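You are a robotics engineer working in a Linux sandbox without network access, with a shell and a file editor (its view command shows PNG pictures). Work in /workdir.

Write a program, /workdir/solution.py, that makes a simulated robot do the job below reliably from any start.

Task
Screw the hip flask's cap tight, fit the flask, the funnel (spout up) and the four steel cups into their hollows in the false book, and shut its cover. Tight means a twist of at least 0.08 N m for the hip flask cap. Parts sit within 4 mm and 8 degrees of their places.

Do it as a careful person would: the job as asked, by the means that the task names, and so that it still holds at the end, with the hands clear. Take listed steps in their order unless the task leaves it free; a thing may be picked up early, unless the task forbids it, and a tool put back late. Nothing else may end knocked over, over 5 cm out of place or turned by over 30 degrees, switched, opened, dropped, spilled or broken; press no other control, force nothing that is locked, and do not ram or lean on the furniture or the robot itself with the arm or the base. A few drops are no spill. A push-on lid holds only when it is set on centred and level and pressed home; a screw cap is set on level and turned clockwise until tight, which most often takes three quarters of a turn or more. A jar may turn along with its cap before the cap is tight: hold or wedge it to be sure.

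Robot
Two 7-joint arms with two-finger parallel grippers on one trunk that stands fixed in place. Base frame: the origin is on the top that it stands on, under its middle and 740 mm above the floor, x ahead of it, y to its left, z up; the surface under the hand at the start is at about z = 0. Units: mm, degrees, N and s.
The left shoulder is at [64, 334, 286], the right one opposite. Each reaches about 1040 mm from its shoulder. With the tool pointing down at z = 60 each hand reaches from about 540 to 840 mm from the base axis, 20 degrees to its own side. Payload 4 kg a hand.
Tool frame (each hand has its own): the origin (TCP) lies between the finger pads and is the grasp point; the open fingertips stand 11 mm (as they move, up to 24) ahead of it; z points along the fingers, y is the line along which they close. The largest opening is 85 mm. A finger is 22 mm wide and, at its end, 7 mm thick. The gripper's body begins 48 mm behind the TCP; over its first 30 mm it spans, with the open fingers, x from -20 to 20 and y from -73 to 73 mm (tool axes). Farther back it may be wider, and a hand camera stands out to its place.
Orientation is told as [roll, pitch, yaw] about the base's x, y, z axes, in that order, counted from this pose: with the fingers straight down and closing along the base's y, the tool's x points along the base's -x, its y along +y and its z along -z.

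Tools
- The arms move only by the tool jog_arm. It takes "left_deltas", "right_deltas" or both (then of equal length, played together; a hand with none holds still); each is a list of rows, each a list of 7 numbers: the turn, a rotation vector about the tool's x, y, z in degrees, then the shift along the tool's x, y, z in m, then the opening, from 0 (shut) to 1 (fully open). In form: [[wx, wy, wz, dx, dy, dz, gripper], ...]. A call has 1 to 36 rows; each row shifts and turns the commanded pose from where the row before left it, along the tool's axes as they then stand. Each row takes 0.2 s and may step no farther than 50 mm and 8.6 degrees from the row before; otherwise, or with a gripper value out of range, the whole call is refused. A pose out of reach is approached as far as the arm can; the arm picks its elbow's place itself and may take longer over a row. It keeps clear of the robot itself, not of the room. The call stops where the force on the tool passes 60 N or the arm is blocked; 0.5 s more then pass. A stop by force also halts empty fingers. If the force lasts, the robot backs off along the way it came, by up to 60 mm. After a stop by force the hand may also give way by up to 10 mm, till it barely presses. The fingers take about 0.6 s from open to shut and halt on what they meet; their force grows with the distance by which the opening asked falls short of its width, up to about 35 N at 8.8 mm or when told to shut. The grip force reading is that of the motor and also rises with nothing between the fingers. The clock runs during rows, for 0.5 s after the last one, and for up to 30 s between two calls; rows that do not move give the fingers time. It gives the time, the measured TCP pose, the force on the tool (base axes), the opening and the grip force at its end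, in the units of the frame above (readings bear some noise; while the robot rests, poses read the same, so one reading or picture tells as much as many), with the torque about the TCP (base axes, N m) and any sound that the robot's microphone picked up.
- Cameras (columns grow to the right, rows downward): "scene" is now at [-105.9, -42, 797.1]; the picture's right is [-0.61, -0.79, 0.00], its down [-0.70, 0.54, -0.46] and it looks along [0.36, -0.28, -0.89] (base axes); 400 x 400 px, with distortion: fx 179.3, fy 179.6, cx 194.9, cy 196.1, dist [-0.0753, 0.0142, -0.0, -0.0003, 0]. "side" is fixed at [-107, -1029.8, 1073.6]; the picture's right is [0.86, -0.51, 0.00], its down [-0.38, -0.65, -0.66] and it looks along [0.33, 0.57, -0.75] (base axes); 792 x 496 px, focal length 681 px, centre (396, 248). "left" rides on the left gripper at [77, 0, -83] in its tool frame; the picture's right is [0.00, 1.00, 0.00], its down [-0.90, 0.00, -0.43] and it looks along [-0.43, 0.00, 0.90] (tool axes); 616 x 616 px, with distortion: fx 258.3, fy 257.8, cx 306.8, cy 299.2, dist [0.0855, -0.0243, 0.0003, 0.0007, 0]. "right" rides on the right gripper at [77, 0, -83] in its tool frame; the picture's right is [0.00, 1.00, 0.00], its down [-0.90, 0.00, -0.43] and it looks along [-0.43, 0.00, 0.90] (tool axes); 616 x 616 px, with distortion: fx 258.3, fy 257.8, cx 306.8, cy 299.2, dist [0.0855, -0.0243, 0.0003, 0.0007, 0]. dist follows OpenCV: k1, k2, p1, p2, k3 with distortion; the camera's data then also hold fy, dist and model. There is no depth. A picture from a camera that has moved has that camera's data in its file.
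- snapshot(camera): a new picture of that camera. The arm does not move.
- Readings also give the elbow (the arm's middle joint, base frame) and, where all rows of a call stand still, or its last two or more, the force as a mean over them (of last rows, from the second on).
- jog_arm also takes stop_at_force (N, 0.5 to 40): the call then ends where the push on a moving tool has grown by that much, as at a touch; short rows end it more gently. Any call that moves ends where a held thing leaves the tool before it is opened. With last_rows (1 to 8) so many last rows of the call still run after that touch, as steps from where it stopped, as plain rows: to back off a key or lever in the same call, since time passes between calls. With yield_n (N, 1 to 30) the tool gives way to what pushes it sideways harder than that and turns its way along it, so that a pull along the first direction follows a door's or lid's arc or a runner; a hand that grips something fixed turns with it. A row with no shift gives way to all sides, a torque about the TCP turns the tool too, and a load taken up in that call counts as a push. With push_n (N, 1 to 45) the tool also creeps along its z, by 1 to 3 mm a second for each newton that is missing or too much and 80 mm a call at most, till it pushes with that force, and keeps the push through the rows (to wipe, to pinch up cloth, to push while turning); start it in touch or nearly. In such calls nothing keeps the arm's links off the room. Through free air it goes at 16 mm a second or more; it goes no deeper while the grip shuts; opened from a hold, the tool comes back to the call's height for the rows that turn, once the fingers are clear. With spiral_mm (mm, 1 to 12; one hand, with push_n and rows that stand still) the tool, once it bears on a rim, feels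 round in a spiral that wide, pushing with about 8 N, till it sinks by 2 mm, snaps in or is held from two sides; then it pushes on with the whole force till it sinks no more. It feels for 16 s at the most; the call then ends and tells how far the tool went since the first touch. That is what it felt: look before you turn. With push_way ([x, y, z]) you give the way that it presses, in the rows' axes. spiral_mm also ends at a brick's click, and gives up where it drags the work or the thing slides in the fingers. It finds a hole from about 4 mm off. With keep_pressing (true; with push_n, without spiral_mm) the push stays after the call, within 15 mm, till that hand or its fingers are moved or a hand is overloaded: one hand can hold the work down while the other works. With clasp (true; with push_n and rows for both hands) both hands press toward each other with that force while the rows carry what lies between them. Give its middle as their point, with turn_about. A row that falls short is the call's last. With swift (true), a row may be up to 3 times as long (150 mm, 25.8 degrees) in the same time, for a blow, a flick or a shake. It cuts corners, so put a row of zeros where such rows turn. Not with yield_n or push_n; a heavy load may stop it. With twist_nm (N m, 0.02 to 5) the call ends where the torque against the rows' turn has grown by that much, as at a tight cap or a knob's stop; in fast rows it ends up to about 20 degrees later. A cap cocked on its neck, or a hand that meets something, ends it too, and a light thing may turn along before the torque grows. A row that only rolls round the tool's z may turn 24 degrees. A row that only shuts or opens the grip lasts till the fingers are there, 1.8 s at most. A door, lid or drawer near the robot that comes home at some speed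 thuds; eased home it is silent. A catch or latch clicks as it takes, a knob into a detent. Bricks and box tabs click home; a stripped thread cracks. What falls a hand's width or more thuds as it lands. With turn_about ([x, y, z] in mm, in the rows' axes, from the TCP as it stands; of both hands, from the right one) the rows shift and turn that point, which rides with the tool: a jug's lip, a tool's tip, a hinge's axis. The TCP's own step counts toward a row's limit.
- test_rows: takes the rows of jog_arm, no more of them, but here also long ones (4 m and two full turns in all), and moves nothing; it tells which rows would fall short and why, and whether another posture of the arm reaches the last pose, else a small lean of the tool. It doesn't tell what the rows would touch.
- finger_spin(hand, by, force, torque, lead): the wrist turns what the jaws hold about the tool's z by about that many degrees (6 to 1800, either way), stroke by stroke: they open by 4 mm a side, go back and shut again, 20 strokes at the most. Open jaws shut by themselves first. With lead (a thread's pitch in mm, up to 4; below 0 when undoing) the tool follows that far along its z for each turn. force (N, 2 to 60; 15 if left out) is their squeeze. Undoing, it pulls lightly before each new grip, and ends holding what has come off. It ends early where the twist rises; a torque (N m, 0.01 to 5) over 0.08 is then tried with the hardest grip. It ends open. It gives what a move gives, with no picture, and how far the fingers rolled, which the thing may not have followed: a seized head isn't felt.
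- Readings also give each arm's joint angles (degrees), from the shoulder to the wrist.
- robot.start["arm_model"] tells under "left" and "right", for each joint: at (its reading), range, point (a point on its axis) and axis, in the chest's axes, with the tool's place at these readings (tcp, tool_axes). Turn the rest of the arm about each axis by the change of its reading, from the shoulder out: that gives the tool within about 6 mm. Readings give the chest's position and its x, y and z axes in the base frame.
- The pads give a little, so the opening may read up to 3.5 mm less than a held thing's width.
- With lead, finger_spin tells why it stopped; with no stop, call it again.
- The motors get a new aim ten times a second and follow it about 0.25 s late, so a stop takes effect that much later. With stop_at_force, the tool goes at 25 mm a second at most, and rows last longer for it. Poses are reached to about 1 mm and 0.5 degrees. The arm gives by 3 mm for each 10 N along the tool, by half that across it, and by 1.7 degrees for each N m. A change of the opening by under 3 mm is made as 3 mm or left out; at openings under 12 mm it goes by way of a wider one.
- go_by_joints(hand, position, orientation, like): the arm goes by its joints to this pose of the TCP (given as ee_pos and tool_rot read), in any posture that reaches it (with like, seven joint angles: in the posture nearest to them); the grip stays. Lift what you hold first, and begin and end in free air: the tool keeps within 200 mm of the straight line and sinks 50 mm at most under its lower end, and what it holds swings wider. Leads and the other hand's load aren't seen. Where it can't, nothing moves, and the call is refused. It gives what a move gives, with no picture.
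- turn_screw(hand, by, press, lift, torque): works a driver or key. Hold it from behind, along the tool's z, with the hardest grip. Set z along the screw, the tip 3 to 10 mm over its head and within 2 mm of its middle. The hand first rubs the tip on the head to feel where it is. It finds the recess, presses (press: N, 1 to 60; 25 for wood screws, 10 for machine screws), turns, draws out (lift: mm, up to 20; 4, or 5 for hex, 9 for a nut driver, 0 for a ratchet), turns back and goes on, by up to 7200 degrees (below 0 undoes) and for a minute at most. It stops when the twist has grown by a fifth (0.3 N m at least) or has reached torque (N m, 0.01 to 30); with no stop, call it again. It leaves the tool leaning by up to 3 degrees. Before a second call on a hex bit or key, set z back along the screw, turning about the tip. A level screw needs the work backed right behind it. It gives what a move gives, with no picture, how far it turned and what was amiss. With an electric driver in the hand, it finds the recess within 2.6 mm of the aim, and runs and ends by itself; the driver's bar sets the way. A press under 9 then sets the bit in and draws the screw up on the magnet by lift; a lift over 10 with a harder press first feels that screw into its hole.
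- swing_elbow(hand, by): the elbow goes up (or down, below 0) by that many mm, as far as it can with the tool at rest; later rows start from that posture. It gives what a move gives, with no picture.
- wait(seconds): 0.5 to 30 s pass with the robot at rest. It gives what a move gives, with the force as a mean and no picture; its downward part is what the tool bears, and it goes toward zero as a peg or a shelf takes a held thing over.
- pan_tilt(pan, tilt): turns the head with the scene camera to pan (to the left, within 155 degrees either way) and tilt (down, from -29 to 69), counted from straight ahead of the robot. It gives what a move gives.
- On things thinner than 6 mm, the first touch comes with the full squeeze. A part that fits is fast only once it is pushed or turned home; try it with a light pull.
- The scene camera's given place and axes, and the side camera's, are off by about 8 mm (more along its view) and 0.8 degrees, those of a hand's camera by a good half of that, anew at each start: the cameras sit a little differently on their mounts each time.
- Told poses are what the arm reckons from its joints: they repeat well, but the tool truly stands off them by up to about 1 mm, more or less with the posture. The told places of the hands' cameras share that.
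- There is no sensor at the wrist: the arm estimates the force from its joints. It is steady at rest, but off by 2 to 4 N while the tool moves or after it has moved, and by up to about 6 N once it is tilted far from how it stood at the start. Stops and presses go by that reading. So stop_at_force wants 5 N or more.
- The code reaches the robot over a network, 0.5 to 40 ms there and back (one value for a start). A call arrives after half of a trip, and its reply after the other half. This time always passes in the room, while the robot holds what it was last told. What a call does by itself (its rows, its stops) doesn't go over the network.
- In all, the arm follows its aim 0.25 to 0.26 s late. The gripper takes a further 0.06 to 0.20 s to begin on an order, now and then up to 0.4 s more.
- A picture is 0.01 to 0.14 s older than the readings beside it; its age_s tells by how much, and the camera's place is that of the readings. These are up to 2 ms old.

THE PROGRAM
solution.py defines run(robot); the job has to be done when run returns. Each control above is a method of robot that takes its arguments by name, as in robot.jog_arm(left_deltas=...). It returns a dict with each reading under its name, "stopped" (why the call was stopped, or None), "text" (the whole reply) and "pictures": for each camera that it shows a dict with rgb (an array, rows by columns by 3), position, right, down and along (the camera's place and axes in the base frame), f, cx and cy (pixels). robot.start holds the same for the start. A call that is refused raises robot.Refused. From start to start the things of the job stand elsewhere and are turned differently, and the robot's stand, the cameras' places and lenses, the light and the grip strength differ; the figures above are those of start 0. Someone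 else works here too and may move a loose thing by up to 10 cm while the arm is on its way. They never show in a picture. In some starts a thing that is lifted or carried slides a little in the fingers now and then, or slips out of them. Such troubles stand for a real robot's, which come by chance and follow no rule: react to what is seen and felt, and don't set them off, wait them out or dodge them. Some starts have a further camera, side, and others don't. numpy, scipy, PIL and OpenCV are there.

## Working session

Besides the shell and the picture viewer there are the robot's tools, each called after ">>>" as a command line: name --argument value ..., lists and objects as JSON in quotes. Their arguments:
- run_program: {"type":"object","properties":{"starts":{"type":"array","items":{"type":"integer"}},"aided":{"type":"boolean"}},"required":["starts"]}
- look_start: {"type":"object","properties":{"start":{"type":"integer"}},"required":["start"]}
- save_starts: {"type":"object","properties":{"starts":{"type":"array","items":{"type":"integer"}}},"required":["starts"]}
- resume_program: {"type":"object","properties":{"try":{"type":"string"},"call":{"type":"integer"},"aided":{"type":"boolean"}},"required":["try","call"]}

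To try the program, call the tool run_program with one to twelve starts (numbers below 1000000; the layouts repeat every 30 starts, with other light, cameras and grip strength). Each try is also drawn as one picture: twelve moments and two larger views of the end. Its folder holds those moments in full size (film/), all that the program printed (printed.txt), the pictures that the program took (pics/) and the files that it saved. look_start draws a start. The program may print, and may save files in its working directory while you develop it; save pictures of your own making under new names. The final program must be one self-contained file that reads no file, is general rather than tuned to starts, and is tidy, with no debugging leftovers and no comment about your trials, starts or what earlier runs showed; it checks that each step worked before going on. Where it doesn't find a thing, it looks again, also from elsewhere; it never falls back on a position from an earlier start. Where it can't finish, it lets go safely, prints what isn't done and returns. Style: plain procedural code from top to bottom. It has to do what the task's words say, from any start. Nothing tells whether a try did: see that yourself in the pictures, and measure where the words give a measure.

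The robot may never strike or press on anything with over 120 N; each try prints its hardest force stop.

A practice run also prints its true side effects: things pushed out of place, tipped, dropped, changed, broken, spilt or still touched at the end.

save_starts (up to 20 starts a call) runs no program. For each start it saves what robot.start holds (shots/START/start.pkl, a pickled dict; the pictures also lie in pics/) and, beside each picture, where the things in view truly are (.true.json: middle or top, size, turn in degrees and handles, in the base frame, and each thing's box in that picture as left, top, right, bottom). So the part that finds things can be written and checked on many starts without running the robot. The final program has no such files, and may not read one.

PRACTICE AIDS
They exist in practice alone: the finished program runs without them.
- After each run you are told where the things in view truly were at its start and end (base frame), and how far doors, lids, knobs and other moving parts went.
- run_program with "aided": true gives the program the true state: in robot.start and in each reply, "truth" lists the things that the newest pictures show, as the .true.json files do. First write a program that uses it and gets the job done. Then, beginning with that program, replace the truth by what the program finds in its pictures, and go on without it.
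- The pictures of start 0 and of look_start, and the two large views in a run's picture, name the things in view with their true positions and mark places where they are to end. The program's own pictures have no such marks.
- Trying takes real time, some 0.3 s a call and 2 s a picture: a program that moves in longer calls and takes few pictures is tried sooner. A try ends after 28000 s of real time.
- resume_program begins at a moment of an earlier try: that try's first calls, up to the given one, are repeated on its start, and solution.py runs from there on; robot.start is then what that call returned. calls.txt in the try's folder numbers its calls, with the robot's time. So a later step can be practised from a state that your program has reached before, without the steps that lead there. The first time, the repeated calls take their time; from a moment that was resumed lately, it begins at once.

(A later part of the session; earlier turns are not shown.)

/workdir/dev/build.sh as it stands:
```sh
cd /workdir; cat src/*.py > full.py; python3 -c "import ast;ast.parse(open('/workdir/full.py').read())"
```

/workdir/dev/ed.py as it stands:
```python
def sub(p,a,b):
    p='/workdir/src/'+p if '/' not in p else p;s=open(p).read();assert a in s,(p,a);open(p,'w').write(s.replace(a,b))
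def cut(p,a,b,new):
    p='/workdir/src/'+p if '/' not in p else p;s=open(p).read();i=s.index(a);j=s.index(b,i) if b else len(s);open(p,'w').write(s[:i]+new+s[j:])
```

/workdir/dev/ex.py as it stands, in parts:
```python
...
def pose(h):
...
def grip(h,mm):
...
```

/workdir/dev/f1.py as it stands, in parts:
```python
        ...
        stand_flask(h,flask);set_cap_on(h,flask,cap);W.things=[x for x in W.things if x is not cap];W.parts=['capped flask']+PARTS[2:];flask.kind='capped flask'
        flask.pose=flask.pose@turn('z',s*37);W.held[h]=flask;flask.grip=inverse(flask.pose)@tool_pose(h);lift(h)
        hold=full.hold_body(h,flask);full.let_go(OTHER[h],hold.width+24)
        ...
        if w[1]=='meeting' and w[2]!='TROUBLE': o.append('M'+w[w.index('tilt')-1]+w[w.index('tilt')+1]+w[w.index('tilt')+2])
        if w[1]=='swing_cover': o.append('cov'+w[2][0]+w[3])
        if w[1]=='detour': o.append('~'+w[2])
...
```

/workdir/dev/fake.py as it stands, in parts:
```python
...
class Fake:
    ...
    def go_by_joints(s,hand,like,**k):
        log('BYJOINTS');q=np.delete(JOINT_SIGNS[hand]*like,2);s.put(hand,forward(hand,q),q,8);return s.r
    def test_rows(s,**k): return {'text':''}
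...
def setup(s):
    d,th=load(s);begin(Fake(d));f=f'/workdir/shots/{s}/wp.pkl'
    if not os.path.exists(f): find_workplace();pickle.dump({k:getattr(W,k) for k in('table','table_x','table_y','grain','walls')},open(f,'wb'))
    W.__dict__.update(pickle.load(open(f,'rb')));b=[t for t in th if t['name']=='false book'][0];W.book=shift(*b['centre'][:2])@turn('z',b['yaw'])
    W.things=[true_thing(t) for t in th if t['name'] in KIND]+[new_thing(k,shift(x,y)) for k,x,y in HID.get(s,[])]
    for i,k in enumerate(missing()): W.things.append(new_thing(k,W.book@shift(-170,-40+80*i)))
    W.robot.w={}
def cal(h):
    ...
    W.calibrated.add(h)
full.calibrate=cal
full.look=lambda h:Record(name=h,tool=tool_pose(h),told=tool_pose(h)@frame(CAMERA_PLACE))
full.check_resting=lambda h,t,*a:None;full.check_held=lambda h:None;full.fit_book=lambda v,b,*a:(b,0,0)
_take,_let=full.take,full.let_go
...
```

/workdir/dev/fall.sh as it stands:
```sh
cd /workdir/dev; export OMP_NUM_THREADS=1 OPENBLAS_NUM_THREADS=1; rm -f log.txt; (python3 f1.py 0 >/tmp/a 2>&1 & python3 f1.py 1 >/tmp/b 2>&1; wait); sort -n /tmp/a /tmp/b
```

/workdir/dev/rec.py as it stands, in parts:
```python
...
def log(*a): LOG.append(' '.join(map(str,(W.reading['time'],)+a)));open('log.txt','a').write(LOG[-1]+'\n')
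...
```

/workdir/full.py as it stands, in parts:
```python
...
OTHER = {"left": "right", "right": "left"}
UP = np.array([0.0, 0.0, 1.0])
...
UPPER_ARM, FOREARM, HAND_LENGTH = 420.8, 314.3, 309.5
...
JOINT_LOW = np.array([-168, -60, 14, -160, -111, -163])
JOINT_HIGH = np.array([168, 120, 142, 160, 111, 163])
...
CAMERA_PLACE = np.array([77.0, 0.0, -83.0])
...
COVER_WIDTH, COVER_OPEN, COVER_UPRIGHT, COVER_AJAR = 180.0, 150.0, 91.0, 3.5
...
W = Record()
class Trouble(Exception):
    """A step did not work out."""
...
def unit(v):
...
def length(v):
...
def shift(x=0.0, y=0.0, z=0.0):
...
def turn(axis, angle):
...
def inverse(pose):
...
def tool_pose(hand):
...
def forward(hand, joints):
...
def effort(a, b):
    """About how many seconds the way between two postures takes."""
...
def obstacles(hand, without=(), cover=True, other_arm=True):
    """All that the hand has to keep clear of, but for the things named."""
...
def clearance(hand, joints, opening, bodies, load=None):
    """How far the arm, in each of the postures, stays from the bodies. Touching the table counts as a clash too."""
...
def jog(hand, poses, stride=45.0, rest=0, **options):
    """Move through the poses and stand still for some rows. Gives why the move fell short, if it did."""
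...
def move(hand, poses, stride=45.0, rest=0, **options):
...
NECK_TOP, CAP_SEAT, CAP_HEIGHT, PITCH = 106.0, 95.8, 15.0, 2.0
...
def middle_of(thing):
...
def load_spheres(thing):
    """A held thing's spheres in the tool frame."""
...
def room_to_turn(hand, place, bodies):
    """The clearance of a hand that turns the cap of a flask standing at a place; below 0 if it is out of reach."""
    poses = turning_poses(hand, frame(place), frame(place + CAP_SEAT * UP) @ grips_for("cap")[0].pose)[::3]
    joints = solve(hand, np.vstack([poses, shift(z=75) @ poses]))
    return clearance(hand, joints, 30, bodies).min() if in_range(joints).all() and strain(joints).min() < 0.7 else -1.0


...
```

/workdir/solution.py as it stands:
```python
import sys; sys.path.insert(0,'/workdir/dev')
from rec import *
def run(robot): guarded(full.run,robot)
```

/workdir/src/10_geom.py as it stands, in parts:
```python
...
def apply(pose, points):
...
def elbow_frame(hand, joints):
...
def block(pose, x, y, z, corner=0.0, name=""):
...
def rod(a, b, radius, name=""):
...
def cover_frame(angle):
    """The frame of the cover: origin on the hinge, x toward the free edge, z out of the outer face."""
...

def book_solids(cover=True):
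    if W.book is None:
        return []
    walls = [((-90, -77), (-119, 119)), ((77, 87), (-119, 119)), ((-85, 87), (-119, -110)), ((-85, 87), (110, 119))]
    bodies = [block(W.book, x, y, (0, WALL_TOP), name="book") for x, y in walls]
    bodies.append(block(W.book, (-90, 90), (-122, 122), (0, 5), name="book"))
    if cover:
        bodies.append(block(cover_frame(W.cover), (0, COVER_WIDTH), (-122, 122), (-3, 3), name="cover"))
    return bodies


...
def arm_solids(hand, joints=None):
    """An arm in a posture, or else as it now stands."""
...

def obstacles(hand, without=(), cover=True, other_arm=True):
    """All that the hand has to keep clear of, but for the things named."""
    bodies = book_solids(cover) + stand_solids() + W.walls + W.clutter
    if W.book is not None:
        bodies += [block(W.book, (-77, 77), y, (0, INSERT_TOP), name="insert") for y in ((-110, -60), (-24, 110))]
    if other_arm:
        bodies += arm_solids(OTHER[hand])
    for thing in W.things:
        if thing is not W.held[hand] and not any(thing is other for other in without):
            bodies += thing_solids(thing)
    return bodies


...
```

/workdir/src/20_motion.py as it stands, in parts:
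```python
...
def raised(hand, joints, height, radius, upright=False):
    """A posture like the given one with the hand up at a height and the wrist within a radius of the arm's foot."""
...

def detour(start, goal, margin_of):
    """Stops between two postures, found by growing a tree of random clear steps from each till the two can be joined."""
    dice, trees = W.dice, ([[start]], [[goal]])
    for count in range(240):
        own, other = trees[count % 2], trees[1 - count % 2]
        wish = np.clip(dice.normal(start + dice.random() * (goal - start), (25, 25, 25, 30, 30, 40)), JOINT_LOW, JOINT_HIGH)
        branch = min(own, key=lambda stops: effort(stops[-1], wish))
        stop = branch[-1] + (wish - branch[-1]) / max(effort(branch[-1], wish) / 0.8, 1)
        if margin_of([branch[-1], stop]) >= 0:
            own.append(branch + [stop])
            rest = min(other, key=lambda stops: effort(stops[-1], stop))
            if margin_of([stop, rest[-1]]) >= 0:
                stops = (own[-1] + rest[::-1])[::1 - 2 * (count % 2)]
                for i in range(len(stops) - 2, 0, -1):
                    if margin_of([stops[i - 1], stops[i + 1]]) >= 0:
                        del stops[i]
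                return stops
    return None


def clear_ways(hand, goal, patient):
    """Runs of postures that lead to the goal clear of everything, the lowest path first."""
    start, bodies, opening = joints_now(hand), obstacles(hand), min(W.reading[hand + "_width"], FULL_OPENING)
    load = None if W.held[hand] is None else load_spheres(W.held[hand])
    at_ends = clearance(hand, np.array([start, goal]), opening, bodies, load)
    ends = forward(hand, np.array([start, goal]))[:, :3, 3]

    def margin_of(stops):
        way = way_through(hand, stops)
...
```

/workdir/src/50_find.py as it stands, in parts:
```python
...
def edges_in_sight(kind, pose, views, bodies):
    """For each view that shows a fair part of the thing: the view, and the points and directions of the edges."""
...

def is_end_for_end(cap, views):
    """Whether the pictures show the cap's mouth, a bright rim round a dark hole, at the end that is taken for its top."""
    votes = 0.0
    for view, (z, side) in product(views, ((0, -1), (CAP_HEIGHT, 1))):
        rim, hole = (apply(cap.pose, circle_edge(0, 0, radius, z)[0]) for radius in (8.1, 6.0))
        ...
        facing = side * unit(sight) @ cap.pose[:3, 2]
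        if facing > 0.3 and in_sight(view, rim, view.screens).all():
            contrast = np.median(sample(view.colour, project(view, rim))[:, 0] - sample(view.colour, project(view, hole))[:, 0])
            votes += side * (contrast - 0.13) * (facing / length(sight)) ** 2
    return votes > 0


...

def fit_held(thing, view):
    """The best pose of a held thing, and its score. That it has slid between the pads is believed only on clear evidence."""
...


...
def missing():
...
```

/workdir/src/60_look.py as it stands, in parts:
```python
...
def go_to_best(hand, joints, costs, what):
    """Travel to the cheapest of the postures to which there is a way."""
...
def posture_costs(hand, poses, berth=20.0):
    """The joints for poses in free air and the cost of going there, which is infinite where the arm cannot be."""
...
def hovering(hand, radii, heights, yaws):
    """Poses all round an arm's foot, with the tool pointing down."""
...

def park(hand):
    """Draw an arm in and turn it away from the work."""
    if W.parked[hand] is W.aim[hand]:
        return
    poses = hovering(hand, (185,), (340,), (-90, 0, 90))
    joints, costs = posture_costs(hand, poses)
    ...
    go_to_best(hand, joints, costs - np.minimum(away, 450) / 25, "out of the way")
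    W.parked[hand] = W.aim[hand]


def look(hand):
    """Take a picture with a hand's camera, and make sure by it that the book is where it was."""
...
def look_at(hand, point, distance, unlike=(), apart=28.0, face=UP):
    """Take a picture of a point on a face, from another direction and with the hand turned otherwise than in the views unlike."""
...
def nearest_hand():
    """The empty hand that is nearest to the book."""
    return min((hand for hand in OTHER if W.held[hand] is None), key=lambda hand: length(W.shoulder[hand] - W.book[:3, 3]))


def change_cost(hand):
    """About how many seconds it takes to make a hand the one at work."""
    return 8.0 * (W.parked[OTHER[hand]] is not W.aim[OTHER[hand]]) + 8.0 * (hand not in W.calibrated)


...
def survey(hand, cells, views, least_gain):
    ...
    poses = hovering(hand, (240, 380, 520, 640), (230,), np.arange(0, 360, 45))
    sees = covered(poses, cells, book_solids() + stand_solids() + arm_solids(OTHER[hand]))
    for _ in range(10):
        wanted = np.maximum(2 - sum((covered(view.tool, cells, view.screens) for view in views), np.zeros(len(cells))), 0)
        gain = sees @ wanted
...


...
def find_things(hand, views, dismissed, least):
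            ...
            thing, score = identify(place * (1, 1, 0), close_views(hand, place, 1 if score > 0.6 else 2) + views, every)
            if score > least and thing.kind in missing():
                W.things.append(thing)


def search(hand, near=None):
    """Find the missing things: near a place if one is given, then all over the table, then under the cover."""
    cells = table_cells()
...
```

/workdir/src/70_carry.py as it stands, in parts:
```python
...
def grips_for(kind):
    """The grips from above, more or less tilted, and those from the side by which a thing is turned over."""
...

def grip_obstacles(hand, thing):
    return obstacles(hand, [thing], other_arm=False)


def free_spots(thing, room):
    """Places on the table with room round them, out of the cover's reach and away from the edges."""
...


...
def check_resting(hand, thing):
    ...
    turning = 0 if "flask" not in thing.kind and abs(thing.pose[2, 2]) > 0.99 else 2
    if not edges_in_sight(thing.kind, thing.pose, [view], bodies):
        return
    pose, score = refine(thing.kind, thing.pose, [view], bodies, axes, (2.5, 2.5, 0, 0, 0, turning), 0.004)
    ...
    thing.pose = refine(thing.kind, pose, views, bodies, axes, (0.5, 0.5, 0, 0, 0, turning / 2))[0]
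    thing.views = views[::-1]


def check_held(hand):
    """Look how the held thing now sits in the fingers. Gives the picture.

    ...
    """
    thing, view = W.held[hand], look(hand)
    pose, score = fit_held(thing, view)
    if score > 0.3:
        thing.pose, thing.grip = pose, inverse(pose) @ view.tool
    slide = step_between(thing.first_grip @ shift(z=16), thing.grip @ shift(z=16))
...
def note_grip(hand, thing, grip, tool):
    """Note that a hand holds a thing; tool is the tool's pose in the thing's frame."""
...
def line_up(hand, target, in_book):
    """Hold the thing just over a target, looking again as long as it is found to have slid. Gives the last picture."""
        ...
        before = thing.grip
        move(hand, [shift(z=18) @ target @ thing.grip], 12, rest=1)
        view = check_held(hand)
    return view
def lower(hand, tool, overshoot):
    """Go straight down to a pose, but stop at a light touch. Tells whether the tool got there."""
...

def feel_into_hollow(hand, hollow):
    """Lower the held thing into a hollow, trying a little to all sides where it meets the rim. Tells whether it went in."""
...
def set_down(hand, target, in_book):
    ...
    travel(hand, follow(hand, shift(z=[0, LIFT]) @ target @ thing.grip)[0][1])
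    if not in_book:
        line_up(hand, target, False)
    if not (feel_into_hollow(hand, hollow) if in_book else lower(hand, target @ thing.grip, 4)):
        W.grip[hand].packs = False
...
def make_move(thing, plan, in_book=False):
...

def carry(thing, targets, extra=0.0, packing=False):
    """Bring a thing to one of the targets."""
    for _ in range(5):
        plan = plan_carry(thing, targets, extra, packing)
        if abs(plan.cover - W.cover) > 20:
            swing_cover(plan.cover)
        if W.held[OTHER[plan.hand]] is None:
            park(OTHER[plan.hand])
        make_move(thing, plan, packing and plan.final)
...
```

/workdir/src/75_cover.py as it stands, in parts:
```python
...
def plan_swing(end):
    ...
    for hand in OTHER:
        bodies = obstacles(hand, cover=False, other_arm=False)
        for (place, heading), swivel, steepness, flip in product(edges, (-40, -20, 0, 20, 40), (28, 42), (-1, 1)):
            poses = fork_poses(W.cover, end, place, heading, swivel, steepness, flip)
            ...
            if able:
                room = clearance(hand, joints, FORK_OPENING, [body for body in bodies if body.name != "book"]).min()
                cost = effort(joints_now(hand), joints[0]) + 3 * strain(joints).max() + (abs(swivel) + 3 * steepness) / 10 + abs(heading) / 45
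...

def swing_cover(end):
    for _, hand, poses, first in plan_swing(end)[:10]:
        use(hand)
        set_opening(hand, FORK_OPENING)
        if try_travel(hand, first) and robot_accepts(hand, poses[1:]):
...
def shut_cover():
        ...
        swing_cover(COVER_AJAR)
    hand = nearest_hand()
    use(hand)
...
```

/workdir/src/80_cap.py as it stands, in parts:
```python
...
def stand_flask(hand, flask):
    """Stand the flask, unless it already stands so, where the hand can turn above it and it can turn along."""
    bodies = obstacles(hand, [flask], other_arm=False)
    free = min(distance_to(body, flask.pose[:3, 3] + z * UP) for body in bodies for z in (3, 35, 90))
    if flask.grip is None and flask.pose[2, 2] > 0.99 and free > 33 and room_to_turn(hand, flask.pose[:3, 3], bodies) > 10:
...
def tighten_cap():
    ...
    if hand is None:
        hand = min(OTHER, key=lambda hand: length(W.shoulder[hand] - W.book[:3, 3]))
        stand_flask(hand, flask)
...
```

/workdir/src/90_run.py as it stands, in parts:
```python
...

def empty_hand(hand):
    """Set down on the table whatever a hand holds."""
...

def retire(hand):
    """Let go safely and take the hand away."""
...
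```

View /workdir/v/a.png

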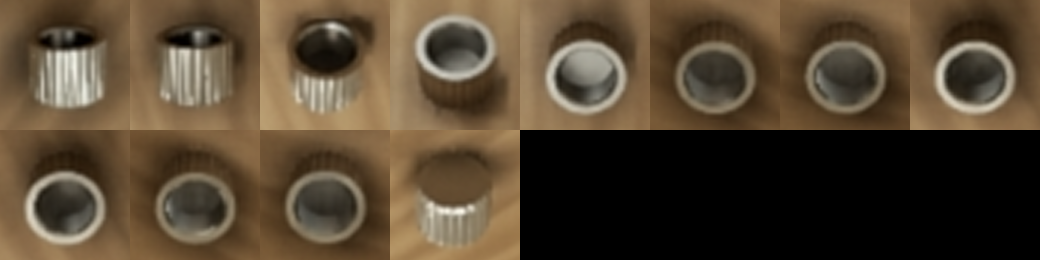

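```bash
cd /workdir/dev && cat > /tmp/e.py <<'E'
import sys; sys.path.insert(0,'/workdir/dev')
from ed import *
sub('50_find.py','if facing > 0.3 and','if facing > 0.45 and')
sub('50_find.py','(contrast - 0.13)','(contrast - 0.2)')
sub('50_find.py','''def is_end_for_end(cap, views):
    """Whether the pictures show the cap's mouth, a bright rim round a dark hole, at the end that is taken for its top."""''',
'''def orient_cap(cap, views):
    """See at which end the cap has its mouth, a bright rim round a dark hole. Tells whether its pose had to be reversed."""''')
cut('50_find.py','    return votes > 0\n','def fit_held','''    if votes > 0:
        cap.pose = cap.pose @ shift(z=CAP_HEIGHT) @ turn("x", 180)
    return votes > 0


''')
sub('60_look.py','''            if score > least and thing.kind in missing():
                W.things.append(thing)
''','''            if score > least and thing.kind in missing():
                W.things.append(thing)
                if thing.kind == "cap":
                    ends = [unit(side * thing.pose[:3, 2] - 0.35 * UP) for side in (1, -1) if abs(thing.pose[2, 2]) < 0.5]
                    orient_cap(thing, thing.views + [look_at(hand, middle_of(thing), 170, face=end) for end in ends])
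''')
sub('70_carry.py','''    thing.views = views[::-1]
''','''    thing.views = views[::-1]
    if thing.kind == "cap" and orient_cap(thing, [view]):
        raise Trouble("the cap lies the other way round")
''')
sub('70_carry.py','''    if not edges_in_sight(thing.kind, thing.pose, [view], bodies):
        return''','''    if hand not in W.calibrated or not edges_in_sight(thing.kind, thing.pose, [view], bodies):
        return''')
sub('70_carry.py','''    thing, view = W.held[hand], look(hand)
    pose, score''','''    thing, view = W.held[hand], look(hand)
    if hand not in W.calibrated:
        return view
    pose, score''')
sub('70_carry.py','''        move(hand, [shift(z=18) @ target @ thing.grip], 12, rest=1)
''','''        jog(hand, [shift(z=18) @ target @ thing.grip], 5, rest=1, stop_at_force=10)
''')
sub('70_carry.py','''def feel_into_hollow(hand, hollow):''','''def feel_for_table(hand, target):
    """Lower the held thing till it bears on the table. An early touch counts if it comes twice alike. Tells whether it bears."""
    line_up(hand, target, False)
    before = np.inf
    for _ in range(4):
        if lower(hand, target @ W.held[hand].grip, 4) or abs(W.aim[hand][2, 3] - before) < 1.5:
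            return True
        before = W.aim[hand][2, 3]
        move(hand, [shift(z=6) @ W.aim[hand]], 4)
    return False


def feel_into_hollow(hand, hollow):''')
sub('70_carry.py','''    if not in_book:
        line_up(hand, target, False)
    if not (feel_into_hollow(hand, hollow) if in_book else lower(hand, target @ thing.grip, 4)):''','''    if not (feel_into_hollow(hand, hollow) if in_book else feel_for_table(hand, target)):''')
# empty_hand moves to the carry section
import re
s=open('/workdir/src/90_run.py').read();i=s.index('def empty_hand');j=s.index('def retire');eh=s[i:j];open('/workdir/src/90_run.py','w').write(s[:i]+s[j:])
sub('70_carry.py','''def carry(thing, targets, extra=0.0, packing=False):
    """Bring a thing to one of the targets."""
''',eh+'''def carry(thing, targets, extra=0.0, packing=False):
    """Bring a thing to one of the targets."""
    for hand in OTHER:
        if W.held[hand] is not thing:
            empty_hand(hand)
''')
sub('60_look.py','''    """The empty hand that is nearest to the book."""
    return min((hand for hand in OTHER if W.held[hand] is None), key=lambda hand: length(W.shoulder[hand] - W.book[:3, 3]))''',
'''    return min(OTHER, key=lambda hand: length(W.shoulder[hand] - W.book[:3, 3]))''')
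sub('80_cap.py','hand = min(OTHER, key=lambda hand: length(W.shoulder[hand] - W.book[:3, 3]))','hand = nearest_hand()')
sub('75_cover.py','''def swing_cover(end):
''','''def swing_cover(end):
    for hand in OTHER:
        empty_hand(hand)
''')
sub('70_carry.py','''            swing_cover(plan.cover)
        if W.held''','''            swing_cover(plan.cover)
            continue
        if W.held''')
sub('70_carry.py','''    for _ in range(5):
        plan = plan_carry''','''    for _ in range(8):
        plan = plan_carry''')
E
python3 /tmp/e.py && sh build.sh && python3 names.py | tail -3
python3 - <<'E'
p='/workdir/dev/fake.py';s=open(p).read()
s=s.replace("full.calibrate=cal","full.calibrate=cal\ndef cc(h): W.cover_known=True\nfull.check_cover=cc").replace("log('BYJOINTS');","").replace(",q,8)",",q,2.5)")
open(p,'w').write(s)
p='/workdir/dev/f1.py';s=open(p).read()
s=s.replace("W.held[h]=flask;flask.grip=inverse(flask.pose)@tool_pose(h);","note_grip(h,flask,grips_for(flask.kind)[0],inverse(flask.pose)@tool_pose(h));").replace("'cov'+w[2][0]+w[3]","'cov'+w[3]")
open(p,'w').write(s)
E
timeout 570 sh fall.sh | cut -c1-210
```

```text
unused [] lines 2081 long 17
                                                                                                    ^^^^^^^
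                                                                                                    ^^^^^^^
                         ~~~~~~~~~~^^^^^^^^^^^^^
                         ~~~~~~~~~~^^^^^^^^^^^^^
    hook('set_cap_on',lambda r,h,f,c:f"z{c.pose[2,3]:.1f} "+str([(t['centre'][2],t['yaw']) for t in W.truth or [] if 'flask' in t['name']]))
    hook('set_cap_on',lambda r,h,f,c:f"z{c.pose[2,3]:.1f} "+str([(t['centre'][2],t['yaw']) for t in W.truth or [] if 'flask' in t['name']]))
    m=after(r,*a,**k)
    m=after(r,*a,**k)
    stand_flask(h,flask);set_cap_on(h,flask,cap);W.things=[x for x in W.things if x is not cap];W.parts=['capped flask']+PARTS[2:];flask.kind='capped flask'
    stand_flask(h,flask);set_cap_on(h,flask,cap);W.things=[x for x in W.things if x is not cap];W.parts=['capped flask']+PARTS[2:];flask.kind='capped flask'
  File "/workdir/dev/f1.py", line 13, in <module>
  File "/workdir/dev/f1.py", line 13, in <module>
  File "/workdir/dev/rec.py", line 64, in g
  File "/workdir/dev/rec.py", line 64, in g
  File "/workdir/dev/rec.py", line 86, in <lambda>
  File "/workdir/dev/rec.py", line 86, in <lambda>
AttributeError: 'types.SimpleNamespace' object has no attribute 'truth'
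AttributeError: 'types.SimpleNamespace' object has no attribute 'truth'
Traceback (most recent call last):
Traceback (most recent call last):
```

```bash
cd /workdir/dev && sed -i 's/    W.robot.w={}/    W.robot.w={};W.truth=None/' fake.py && timeout 570 sh fall.sh | cut -c1-200
```

```text
0 342s cpu14 RF-15 Rc0 M35]-75w20 RG78 RG-102 cov91.0 RN-45 Ru-15 Ru-15 Lu0 ~3 Lu-15 ~4 ~4 cov3.5 ok
1 230s cpu15 Rc-15 Rc0 M35]-75w58 ~3 ~NOWAY ~3 RG70 RN-15 Ru-15 Ru-15 ~4 Lu15 ~NOWAY FAIL there is no clear way for the left hand ['pack', 'carry', 'make_move', 'set_down', 'travel']
2 245s cpu14 Rc0 M35]-75w20 RG78 RN-15 Ru-15 Ru-15 Ru-30 cov91.0 Ru0 cov3.5 ok
3 251s cpu11 RF15 Rc0 M70]-75w20 RG84 RN0 Ru15 Ru-15 Ru-15 Ru-30 cov3.5 ok
4 295s cpu13 RF84 Rc0 M12]75w20 RG84 RN0 Ru0 Ru0 Ru-30 cov91.0 Ru-45 Ru0 cov3.5 ok
5 236s cpu11 Rc0 M70]-75w20 RG84 RN0 Ru-15 Ru-15 Ru-15 Ru-15 ~3 cov3.5 ok
6 285s cpu12 Rc0 M35]-75w58 ~4 RG84 RN0 Ru0 Ru0 Ru-30 cov91.0 ~3 Lu15 ~3 cov3.5 ok
7 318s cpu12 Rc90 Rc60 RF84 Rc0 M35]-75w20 ~4 ~4 RG84 RN0 Ru0 Ru-15 Ru-15 Ru-45 cov3.5 ok
8 255s cpu10 Rc0 M35]-75w20 ~4 ~5 RG78 RN0 Ru0 Ru0 Ru-30 Ru-45 Ru0 cov3.5 ok
9 239s cpu11 Rc0 M35]-75w20 RG84 RN0 Ru0 Ru-15 Ru-15 Ru-30 cov3.5 ok
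10 284s cpu16 Rc0 M35]-75w20 ~3 RG-60 RG-96 RN-30 Ru-15 Ru-15 Ru-15 cov91.0 Ru-15 cov3.5 ok
11 238s cpu11 Rc0 M35]-75w20 RG84 RN-15 Ru-15 Ru-15 Ru-30 cov91.0 Ru-15 cov3.5 ok
12 245s cpu10 Rc0 M70]-75w58 RG78 RN0 Ru-15 Ru-15 Ru-15 Ru-30 cov3.5 ok
13 235s cpu11 Rc0 M70]-75w20 RG84 RN0 Ru0 Ru15 Ru-15 Ru-30 cov3.5 ok
14 264s cpu13 Lc0 M35]-75w20 LG84 LN15 Lu0 Lu-15 Lu-15 cov91.0 ~3 Ru0 ~4 cov3.5 ok
15 345s cpu13 RF-45 ~3 Lc0 ~5 M35]-75w20 LG84 RN-15 Ru-15 Ru-30 Ru-30 ~3 Lu-15 ~4 cov91.0 cov3.5 cov3.5 ok
16 301s cpu12 Rc0 M35]-75w20 RG84 cov91.0 RN-15 Ru0 Ru-15 Ru0 ~4 Lu-15 cov3.5 ok
17 229s cpu11 Rc0 M70]-75w20 RG84 RN-30 Ru-15 Ru-15 Ru-15 Ru-15 cov3.5 ok
18 262s cpu11 Rc-15 Rc0 M35]-75w58 RG78 RN0 Ru0 Ru-15 Ru-15 Ru-30 cov3.5 ok
19 268s cpu12 RF-45 Rc0 M35]-75w20 RG84 RN-15 Ru-15 Ru-15 Ru-15 Ru-45 cov3.5 ok
20 225s cpu10 Rc0 M70]-75w20 RG84 RN-15 Ru-15 Ru-15 Ru-30 Ru-45 cov3.5 ok
21 298s cpu14 Rc0 M35]-75w20 RG78 RN0 Ru15 Ru-15 Ru-15 cov91.0 Lu0 ~4 ~3 cov3.5 ok
22 76s cpu9 Rc0 M70]-75w20 ~NOWAY FAIL there is no clear way for the right hand ['pack', 'carry', 'make_move', 'tk', 'take', 'travel']
23 286s cpu12 Rc0 M35]-75w20 RG84 RN-15 Ru0 Ru0 Ru-15 Lu-15 cov3.5 ok
24 263s cpu14 Rc0 M35]-75w20 RG78 RN0 Ru0 Ru-15 cov91.0 Ru-15 Ru-45 Ru-15 cov3.5 ok
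25 246s cpu11 Rc0 M35]-75w20 RG84 RN-15 Ru-15 Ru-15 Ru-15 Ru-30 cov3.5 ok
26 254s cpu10 Rc-30 Rc0 M70]-75w20 RG84 RN0 Ru-15 Ru-15 Ru-30 Ru-45 cov3.5 ok
27 288s cpu11 Rc0 M35]-75w58 RG78 RN-15 Ru0 Ru0 Ru-30 Lu-15 cov3.5 ok
28 264s cpu12 RF-30 Rc0 M70]-75w20 RG78 RN0 Ru-15 Ru-15 ~4 Ru-30 Ru-30 cov3.5 ok
29 297s cpu22 cov91.0 Rc0 M35]-75w58 ~NOWAY ~NOWAY ~NOWAY ~NOWAY ~NOWAY ~NOWAY ~NOWAY ~NOWAY ~3 cov150.0 RG0 RG84 RN-15 Ru-15 Ru-15 Ru-30 Ru-45 cov3.5 ok
```

```bash
cd /workdir/dev; python3 f1.py v 22 | tail -8 | cut -c1-200; python3 f1.py v 1 | grep -B3 -A2 NOWAY | cut -c1-200; python3 f1.py v 29 | grep -B1 NOWAY | cut -c1-200 | head -4
```

```text
18.1 take right cap tilt 0 w18.5 f0.1 
28.0 set_cap_on z97.0 [] 
29.7 meeting [ 328 -501   70] tilt -75 w20 (6s)
53.5 plan_carry capped flask [ 328 -501   70] right tilt 0 w18.5 cost 33 cover 150 final False to [ 439 -113    0] 
75.1 set_down right [ 439 -113    0] 
75.1 plan_carry capped flask [ 439 -113    0] right tilt 84 w58 cost 11 cover 150 final True to [ 407 -288   16] 
76.0 detour NOWAY [ 29.6  24.3  98.5  -0.   57.2 -61.4] [ 71.7  80.9  66.3 -50.4 105.7 155.2] 
76.0 take TROUBLE there is no clear way for the right hand []
1 230s cpu15 Rc-15 Rc0 M35]-75w58 ~3 ~NOWAY ~3 RG70 RN-15 Ru-15 Ru-15 ~4 Lu15 ~NOWAY FAIL there is no clear way for the left hand ['pack', 'carry', 'make_move', 'set_down', 'travel']
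25.5 take right cap tilt -15 w18.5 f0.1 
37.8 set_down right [ 438 -453    0] 
--
57.5 meeting [ 297 -451   35] tilt -75 w58 (6s)
60.2 detour 3 [-30.  -17.6 114.4   0.   83.2  90. ] [-47.4  73.3  61.8 -91.3  67.2 -47. ] 
78.4 plan_carry capped flask [ 297 -451   35] right tilt 0 w18.5 cost 39 cover 150 final False to [ 617 -350    0] 
78.4 detour NOWAY [-47.4  73.3  61.8 -91.3  67.2 -47. ] [120.  -17.6 114.4  -0.   83.2 -90. ] 
78.4 detour 3 [-47.4  73.3  61.8 -91.3  67.2 -47. ] [-45.  -17.6 114.4  -0.   83.2 -90. ] 
97.5 set_down right [ 617 -350    0] 
--
189.7 plan_carry cup [ -20 -225    0] left tilt 15 w37 cost 28 cover 150 final True to [ 242 -317    6] 
218.8 detour 4 [-74.4  26.8 103.8 -16.1  32.2  38. ] [-95.2  34.4  99.8  -8.2  31.6  23.2] 
227.9 take left cup tilt 15 w37 f0.1 
229.6 detour NOWAY [-95.8  37.3  96.9  -7.9  31.6  22.4] [-67.8  54.7  58.  -15.5  61.8  71.9] 
229.6 set_down TROUBLE there is no clear way for the left hand []
29 297s cpu20 cov91.0 Rc0 M35]-75w58 ~NOWAY ~NOWAY ~NOWAY ~NOWAY ~NOWAY ~NOWAY ~NOWAY ~NOWAY ~3 cov150.0 RG0 RG84 RN-15 Ru-15 Ru-15 Ru-30 Ru-45 cov3.5 ok
--
84.8 set_down right [ 638 -366    0] 
84.8 detour NOWAY [-44.8  73.7  60.5  50.8 -38.8 144.9] [120.  -17.6 114.4  -0.   83.2 -90. ] 
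```

```bash
cd /workdir/dev && cat > /tmp/e.py <<'E'
import sys; sys.path.insert(0,'/workdir/dev')
from ed import *
cut('20_motion.py','def detour(','def clear_ways','''def detour(start, goal, margin_of):
    """Stops between two postures, found by growing a tree of random clear steps from each till the two can be joined.

    The longer that takes, the narrower the steps may be.
    """
    trees = [[start]], [[goal]]
    for count in range(700):
        own, other, least = trees[count % 2], trees[1 - count % 2], min(3 - count / 30, 0)
        wish = W.dice.normal(start + W.dice.random() * (goal - start), (25, 25, 25, 30, 30, 40)).clip(JOINT_LOW, JOINT_HIGH)
        branch = min(own, key=lambda stops: effort(stops[-1], wish))
        stop = branch[-1] + (wish - branch[-1]) / max(effort(branch[-1], wish) / W.dice.uniform(0.2, 0.9), 1)
        if margin_of([branch[-1], stop]) >= least:
            own.append(branch + [stop])
            rest = min(other, key=lambda stops: effort(stops[-1], stop))
            if margin_of([stop, rest[-1]]) >= least:
                stops = (own[-1] + rest[::-1])[::1 - 2 * (count % 2)]
                for i in range(len(stops) - 2, 0, -1):
                    if margin_of([stops[i - 1], stops[i + 1]]) >= least:
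                        del stops[i]
                return stops
    return None


''')
E
python3 /tmp/e.py && sh build.sh; python3 f1.py 0 1 29; cat > /tmp/a.py <<'E'
import sys; sys.path.insert(0,'/workdir/dev')
sys.argv=['','0','22']
import fake
from fake import *
d=full.detour
def dd(a,b,m):
    r=d(a,b,m)
    if abs(b[0]-71.7)<1:
        B=obstacles('right');print('goal',forward('right',b)[:3,3],[(n,round(float(clearance('right',b[None],72,[x for x in B if x.name==n])[0]),1)) for n in set(x.name for x in B)])
        for h in (80,130,180,240):
            q=raised('right',b,h,999);print(h,q,forward('right',q)[:3,3],m([b,q]),[(n,round(float(clearance('right',q[None],72,[x for x in B if x.name==n])[0]),1)) for n in set(x.name for x in B)])
    return r
full.detour=dd
exec(open('/workdir/dev/f1.py').read())
E
python3 /tmp/a.py
```

```text
1 232s cpu21 Rc-15 Rc0 M35]-75w58 ~3 ~NOWAY ~3 RG70 RN-15 Ru-15 Ru-15 ~4 Lu15 ~NOWAY FAIL there is no clear way for the left hand ['pack', 'carry', 'make_move', 'set_down', 'travel']
29 295s cpu35 cov91.0 Rc0 M35]-75w58 ~NOWAY ~NOWAY ~NOWAY ~NOWAY ~NOWAY ~4 cov150.0 RG0 RG84 RN-15 Ru-15 Ru-15 Ru-30 Ru-45 cov3.5 ok
goal [397.4 -40.2  55.9] [('unseen', 60.0), ('foot', 60.0), ('head', 60.0), ('cover', 60.0), ('trunk', 60.0), ('book', 60.0), ('insert', 60.0), ('thing', 60.0), ('arm', -9.2), ('wall', 10.8)]
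80 [ 71.7  77.9  68.4 -50.6 106.3 154.4] [397.4 -40.2  80. ] -99.0 [('unseen', 60.0), ('foot', 60.0), ('head', 60.0), ('cover', 60.0), ('trunk', 60.0), ('book', 60.0), ('insert', 60.0), ('thing', 60.0), ('arm', -21.6), ('wall', 10.8)]
130 [ 71.7  72.   71.8 -51.2 107.9 152.4] [397.4 -40.2 130. ] -99.0 [('unseen', 60.0), ('foot', 60.0), ('head', 60.0), ('cover', 60.0), ('trunk', 60.0), ('book', 60.0), ('insert', 60.0), ('thing', 60.0), ('arm', -35.4), ('wall', 10.8)]
180 [ 71.7  66.4  74.  -52.1 110.  149.6] [397.4 -40.2 180. ] -99.0 [('unseen', 60.0), ('foot', 60.0), ('head', 60.0), ('cover', 60.0), ('trunk', 60.0), ('book', 60.0), ('insert', 60.0), ('thing', 60.0), ('arm', -59.7), ('wall', 10.8)]
240 [ 71.7  60.1  75.2 -53.8 111.  145.2] [402.3 -36.  230.9] -99.0 [('unseen', 60.0), ('foot', 60.0), ('head', 60.0), ('cover', 60.0), ('trunk', 60.0), ('book', 60.0), ('insert', 60.0), ('thing', 60.0), ('arm', -79.5), ('wall', 10.8)]
22 76s cpu15 Rc0 M70]-75w20 ~NOWAY FAIL there is no clear way for the right hand ['pack', 'carry', 'make_move', 'tk', 'take', 'travel']
```

```bash
cd /workdir/dev && cat > /tmp/e.py <<'E'
import sys; sys.path.insert(0,'/workdir/dev')
from ed import *
sub('70_carry.py','''def grip_obstacles(hand, thing):
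    return obstacles(hand, [thing], other_arm=False)''','''def grip_obstacles(hand, thing):
    """What is in the way of a grip. The other arm counts only if it cannot be taken any farther out of the way."""
    return obstacles(hand, [thing], other_arm=is_parked(OTHER[hand]))''')
sub('60_look.py','''def park(hand):
    """Draw an arm in and turn it away from the work."""
    if W.parked[hand] is W.aim[hand]:''','''def is_parked(hand):
    return W.parked[hand] is W.aim[hand]


def park(hand):
    """Draw an arm in and turn it away from the work."""
    if is_parked(hand):''')
sub('60_look.py','(W.parked[OTHER[hand]] is not W.aim[OTHER[hand]])','(not is_parked(OTHER[hand]))')
sub('80_cap.py','''    bodies = obstacles(hand, [flask], other_arm=False)
    free''','''    bodies = grip_obstacles(hand, flask)
    free''')
E
python3 /tmp/e.py && sh build.sh; python3 f1.py 0 22; cat > /tmp/a.py <<'E'
import sys; sys.path.insert(0,'/workdir/dev')
sys.argv=['','0','1']
import fake
from fake import *
d=full.detour
def dd(a,b,m):
    r=d(a,b,m)
    if r is None and W.held['left'] is not None:
        B=obstacles('left');print(W.reading['right_ee_pos'],W.reading['right_elbow'])
        for q in np.linspace(a,b,9):
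            print(q,forward('left',q)[:3,3],[(n,c) for n in set(x.name for x in B) if (c:=round(float(clearance('left',q[None],37,[x for x in B if x.name==n],load_spheres(W.held['left']))[0]),1))<25])
    return r
full.detour=dd
exec(open('/workdir/dev/f1.py').read())
E
python3 /tmp/a.py
```

```text
22 254s cpu12 Rc0 M70]-75w20 RG0 RG84 RN0 Ru0 Ru0 Ru-15 Ru-30 cov3.5 ok
[ -32.5 -490.2  340. ] [ 123.5 -220.   687. ]
[-95.8  37.3  96.9  -7.9  31.6  22.4] [ -18.8 -222.1  102.1] [('foot', 3.4), ('arm', 10.0)]
[-92.3  39.5  92.1  -8.9  35.3  28.6] [   9.1 -242.8  102.2] [('foot', -29.2), ('arm', -22.8)]
[-88.8  41.7  87.2  -9.8  39.1  34.8] [  38.8 -261.3  102.5] [('foot', -56.5), ('arm', -50.6)]
[-85.3  43.8  82.3 -10.7  42.9  40.9] [  70.2 -277.3  103. ] [('foot', -65.3), ('arm', -53.1)]
[-81.8  46.   77.5 -11.7  46.7  47.1] [ 103.  -290.6  103.7] [('foot', -65.2), ('arm', -55.1)]
[-78.3  48.2  72.6 -12.6  50.4  53.3] [ 137.  -301.2  104.7] [('foot', -54.6), ('arm', -40.6), ('book', 18.4)]
[-74.8  50.3  67.8 -13.6  54.2  59.5] [ 172.1 -308.9  105.9] [('foot', -21.3), ('arm', -10.4), ('book', 12.8)]
[-71.3  52.5  62.9 -14.5  58.   65.7] [ 207.9 -313.5  107.3] [('foot', 12.2), ('arm', 24.6), ('book', 14.0)]
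[-67.8  54.7  58.  -15.5  61.8  71.9] [ 244.3 -315.   108.8] []
1 232s cpu18 Rc-15 Rc0 M35]-75w58 ~3 ~NOWAY ~3 RG70 RN-15 Ru-15 Ru-15 ~4 Lu15 ~NOWAY FAIL there is no clear way for the left hand ['pack', 'carry', 'make_move', 'set_down', 'travel']
```

```bash
cd /workdir/dev && cat > /tmp/a.py <<'E'
import sys; sys.path.insert(0,'/workdir/dev')
sys.argv=['','0']+sys.argv[1:]
import fake
from fake import *
d=full.detour
def det(start,goal,margin_of,mode,seed):
    dice=np.random.default_rng(seed);trees = [[start]], [[goal]]
    for count in range(400):
        own, other, least = trees[count % 2], trees[1 - count % 2], min(3 - count / 15, 0)
        if mode==0: wish = dice.normal(start + dice.random() * (goal - start), (25, 25, 25, 30, 30, 40))
        if mode==1: wish = dice.normal(start + dice.random() * (goal - start), np.multiply((25, 25, 25, 30, 30, 40),dice.random(6)*1.3))
        if mode==2: wish = dice.normal(start + dice.random(6) * (goal - start), np.multiply((25, 25, 25, 30, 30, 40),dice.random(6)*1.3))
        if mode==3: wish = dice.normal(start + dice.random(6) * (goal - start)-(0,12,0,0,0,0), np.multiply((20, 25, 25, 20, 30, 30),dice.random(6)*1.3))
        wish=wish.clip(JOINT_LOW, JOINT_HIGH)
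        branch = min(own, key=lambda stops: effort(stops[-1], wish))
        stop = branch[-1] + (wish - branch[-1]) / max(effort(branch[-1], wish) / dice.uniform(0.2, 0.9), 1)
        if margin_of([branch[-1], stop]) >= least:
            own.append(branch + [stop])
            rest = min(other, key=lambda stops: effort(stops[-1], stop))
            if margin_of([stop, rest[-1]]) >= least: return count
    return (len(trees[0]),len(trees[1]))
def dd(a,b,m):
    r=d(a,b,m);print(np.int32(a),np.int32(b),r is not None,[[det(a,b,m,k,s) for s in range(2)] for k in range(4)])
    return r
full.detour=dd
exec(open('/workdir/dev/f1.py').read())
E
export OMP_NUM_THREADS=1; (timeout 500 python3 /tmp/a.py 1 0 > /tmp/o1 & timeout 500 python3 /tmp/a.py 15 21 > /tmp/o2; wait); cat /tmp/o1 /tmp/o2 | tr -s ' '
```

```text
[-30 -17 114 0 83 89] [-47 73 61 -91 67 -47] True [[7, 1], [4, 9], [36, 7], [25, 9]]
[-47 73 61 -91 67 -47] [120 -17 114 0 83 -89] False [[(15, 13), (20, 10)], [(13, 12), (9, 9)], [(27, 3), (27, 6)], [(36, 4), (34, 6)]]
[-47 73 61 -91 67 -47] [-44 -17 114 0 83 -89] True [[14, 0], [12, 0], [34, 12], [29, 25]]
[-74 26 103 -16 32 38] [-95 34 99 -8 31 23] True [[121, 204], [157, 200], [106, 8], [95, 8]]
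[-95 37 96 -7 31 22] [-67 54 58 -15 61 71] False [[(12, 60), 303], [(5, 48), (7, 36)], [(6, 45), 284], [273, (8, 52)]]
1 232s cpu45 Rc-15 Rc0 M35]-75w58 ~3 ~NOWAY ~3 RG70 RN-15 Ru-15 Ru-15 ~4 Lu15 ~NOWAY FAIL there is no clear way for the left hand ['pack', 'carry', 'make_move', 'set_down', 'travel']
0 289s cpu12 RF-15 Rc0 M35]-75w20 RG78 RG-102 cov91.0 RN-45 Ru-15 Ru-15 Lu0 FAIL the cup has slid in the fingers ['pack', 'carry', 'make_move', 'set_down', 'feel_into_hollow', 'line_up']
[-55 19 112 0 48 124] [-98 42 84 0 52 137] True [[1, 20], [11, 8], [27, 5], [27, 104]]
[-98 43 85 0 50 137] [ -33 12 121 0 45 -149] True [[32, 16], [63, 14], [10, 33], [11, 52]]
[ 29 -17 114 0 83 89] [-96 41 86 -5 67 -16] True [[23, 29], [32, 37], [3, 5], [3, 5]]
[-96 40 90 -5 63 -16] [-77 42 83 11 64 39] True [[27, 198], [133, 127], [103, 6], [59, 6]]
15 343s cpu18 RF-45 ~4 Lc0 ~3 M35]-75w20 LG84 RN-15 Ru-15 Ru-30 Ru-30 ~3 Lu-15 ~3 cov91.0 cov3.5 cov3.5 ok
[-71 29 110 0 40 138] [-76 52 59 0 67 -46] True [[60, 72], [113, 127], [52, 127], [52, 76]]
21 263s cpu17 Rc0 M35]-75w20 RG78 RN0 Ru15 Ru-15 Ru-15 cov91.0 Lu0 ~5 FAIL the cup has slid in the fingers ['pack', 'carry', 'make_move', 'set_down', 'feel_into_hollow', 'line_up']
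```

```bash
cd /workdir/dev && cat > /tmp/e.py <<'E'
import sys; sys.path.insert(0,'/workdir/dev')
from ed import *
sub('20_motion.py','''        wish = W.dice.normal(start + W.dice.random() * (goal - start), (25, 25, 25, 30, 30, 40)).clip(JOINT_LOW, JOINT_HIGH)
''','''        near = own[W.dice.integers(len(own))][-1] if count % 3 == 0 else start + W.dice.random(6) * (goal - start)
        wish = W.dice.normal(near - (0, 10, 0, 0, 0, 0), 35 * W.dice.random(6)).clip(JOINT_LOW, JOINT_HIGH)
''')
sub('20_motion.py','min(3 - count / 30, 0)','min(3 - count / 20, 0)')
cut('70_carry.py','def grip_obstacles','def free_spots','''def grip_obstacles(hand, thing=None):
    """What will be in a hand's way, but for one thing, once the other arm is parked."""
    other = OTHER[hand]
    arm = arm_solids(other) if is_parked(other) else [rod(W.shoulder[other], W.shoulder[other] + UPPER_ARM * UP, 62, "arm")]
    return obstacles(hand, [thing], other_arm=False) + arm


''')
sub('75_cover.py','''        bodies = obstacles(hand, cover=False, other_arm=False)
''','''        bodies = [body for body in grip_obstacles(hand) if body.name not in ("book", "cover")]
''')
sub('75_cover.py','[body for body in bodies if body.name != "book"]).min()','bodies).min()')
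sub('10_geom.py','def obstacles(hand, without=(), cover=True, other_arm=True)','def obstacles(hand, without=(), other_arm=True)')
sub('10_geom.py','book_solids(cover) +','book_solids() +')
sub('10_geom.py','def book_solids(cover=True)','def book_solids()')
sub('10_geom.py','''    if cover:
        bodies.append(block(cover_frame(W.cover), (0, COVER_WIDTH), (-122, 122), (-3, 3), name="cover"))
    return bodies''','''    return bodies + [block(cover_frame(W.cover), (0, COVER_WIDTH), (-122, 122), (-3, 3), name="cover")]''')
cut('60_look.py','    poses = hovering(hand, (185,)','    W.parked[hand] = W.aim','''    poses = hovering(hand, (185, 310), (340,), (-90, 0, 90))
    joints, costs = posture_costs(hand, poses)
    places = np.hstack([apply(poses, [(0, 0, 0), CAMERA_PLACE]), elbow_frame(hand, joints)[:, None, :3, 3]])[..., :2]
    away = np.min([length(places - place) for place in (W.book[:2, 3], W.shoulder[OTHER[hand]][:2] / 2)], 0).clip(0, 450)
    go_to_best(hand, joints, costs - away[:, :2].min(1) / 25 - away[:, 2] / 50, "out of the way")
''')
sub('70_carry.py','''            swing_cover(plan.cover)
            continue
        if W.held[OTHER[plan.hand]] is None:
            park(OTHER[plan.hand])
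        make_move(thing, plan, packing and plan.final)
        if plan.final:
            return
''','''            swing_cover(plan.cover)
        elif not is_parked(OTHER[plan.hand]):
            park(OTHER[plan.hand])
        else:
            make_move(thing, plan, packing and plan.final)
            if plan.final:
                return
''')
sub('70_carry.py','''    for _ in range(8):
        plan = plan_carry''','''    for _ in range(10):
        plan = plan_carry''')
E
python3 /tmp/e.py && sh build.sh; timeout 570 sh fall.sh | cut -c1-200 | sed 's/~NOWAY/~X/g'
```

```text
0 351s cpu16 RF-15 Rc0 M35]-75w20 RG78 RG-102 cov91.0 RN-45 Ru-15 Ru-15 Lu-15 Lu-15 ~3 ~4 cov3.5 ok
1 318s cpu21 Rc-15 Rc0 M35]-75w58 ~3 ~6 RG70 RN-15 Ru-15 Ru-15 ~4 ~4 Lu15 ~4 cov91.0 Lu0 cov3.5 ok
2 282s cpu15 Rc0 M35]-75w20 RG78 RN-15 Ru-15 Ru-15 Ru-30 cov91.0 Lu0 cov3.5 ok
3 251s cpu12 RF15 Rc0 M70]-75w20 RG84 RN0 Ru15 Ru-15 Ru-15 Ru-30 cov3.5 ok
4 295s cpu15 RF84 Rc0 M12]75w20 RG84 RN0 Ru0 Ru0 Ru-30 cov91.0 Ru-45 Ru0 cov3.5 ok
5 240s cpu12 Rc0 M70]-75w20 RG84 RN0 Ru-15 Ru-15 Ru-15 Ru-15 cov3.5 ok
6 274s cpu15 Rc0 M35]-75w58 ~3 RG84 RN0 Ru0 Ru0 Ru-30 cov91.0 Ru-30 Ru0 cov3.5 ok
7 328s cpu15 Rc90 Rc60 RF84 Rc0 M35]-75w20 ~4 ~6 RG84 RN0 Ru0 Ru-15 Ru-15 Ru-45 cov3.5 ok
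8 248s cpu11 Rc0 M35]-75w20 ~5 ~3 RG78 RN0 Ru0 Ru0 Ru-30 Ru-45 Ru0 cov3.5 ok
9 239s cpu13 Rc0 M35]-75w20 RG84 RN0 Ru0 Ru-15 Ru-15 Ru-30 cov3.5 ok
10 284s cpu17 Rc0 M35]-75w20 ~3 RG-60 RG-96 RN-30 Ru-15 Ru-15 Ru-15 cov91.0 Ru-15 cov3.5 ok
11 238s cpu12 Rc0 M35]-75w20 RG84 RN-15 Ru-15 Ru-15 Ru-30 cov91.0 Ru-15 cov3.5 ok
12 245s cpu11 Rc0 M70]-75w58 RG78 RN0 Ru-15 Ru-15 Ru-15 Ru-30 cov3.5 ok
13 235s cpu12 Rc0 M70]-75w20 RG84 RN0 Ru0 Ru15 Ru-15 Ru-30 cov3.5 ok
14 263s cpu13 Lc0 M35]-75w20 LG84 LN15 Lu0 Lu-15 Lu-15 cov91.0 Ru0 cov3.5 ok
15 334s cpu13 RF-45 ~3 Lc0 ~3 M35]-75w20 LG84 RN-15 Ru-15 Ru-30 Ru-30 ~3 Lu-15 ~4 cov91.0 cov3.5 cov3.5 ok
16 294s cpu14 Rc0 M35]-75w20 RG84 cov91.0 RN-15 Ru0 Ru-15 Ru0 ~3 Lu-15 cov3.5 ok
17 229s cpu12 Rc0 M70]-75w20 RG84 RN-30 Ru-15 Ru-15 Ru-15 Ru-15 cov3.5 ok
18 265s cpu12 Rc-15 Rc0 M35]-75w58 RG78 RN0 Ru0 Ru-15 Ru-15 Ru-30 cov3.5 ok
19 268s cpu14 RF-45 Rc0 M35]-75w20 RG84 RN-15 Ru-15 Ru-15 Ru-15 Ru-45 cov3.5 ok
20 225s cpu11 Rc0 M70]-75w20 RG84 RN-15 Ru-15 Ru-15 Ru-30 Ru-45 cov3.5 ok
21 302s cpu15 Rc0 M35]-75w20 RG78 RN0 Ru15 Ru-15 Ru-15 cov91.0 Lu0 ~5 cov3.5 ok
22 231s cpu12 Rc0 M70]-75w20 RG78 RN0 Ru0 Ru0 Ru-15 Ru-30 cov3.5 ok
23 276s cpu14 Rc0 M35]-75w20 RG84 RN-15 Ru0 Ru0 Ru-15 Lu-15 cov3.5 ok
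24 263s cpu15 Rc0 M35]-75w20 RG78 RN0 Ru0 Ru-15 cov91.0 Ru-15 Ru-45 Ru-15 cov3.5 ok
25 250s cpu12 Rc0 M35]-75w20 RG84 RN-15 Ru-15 Ru-15 Ru-15 Ru-30 cov3.5 ok
26 254s cpu12 Rc-30 Rc0 M70]-75w20 RG84 RN0 Ru-15 Ru-15 Ru-30 Ru-45 cov3.5 ok
27 285s cpu13 Rc0 M35]-75w58 RG78 RN-15 Ru0 Ru0 Ru-30 Lu-15 cov3.5 ok
28 262s cpu13 RF-30 Rc0 M70]-75w20 RG78 RN0 Ru-15 Ru-15 ~4 Ru-30 Ru-30 cov3.5 ok
29 297s cpu47 cov91.0 Rc0 M35]-75w58 ~X ~X ~X ~X ~X ~X ~X ~X ~X ~X ~6 cov150.0 RG0 RG84 RN-15 Ru-15 Ru-15 Ru-30 Ru-45 cov3.5 ok
```

```bash
cd /workdir && cp full.py solution.py
```

```text
(no output)
```

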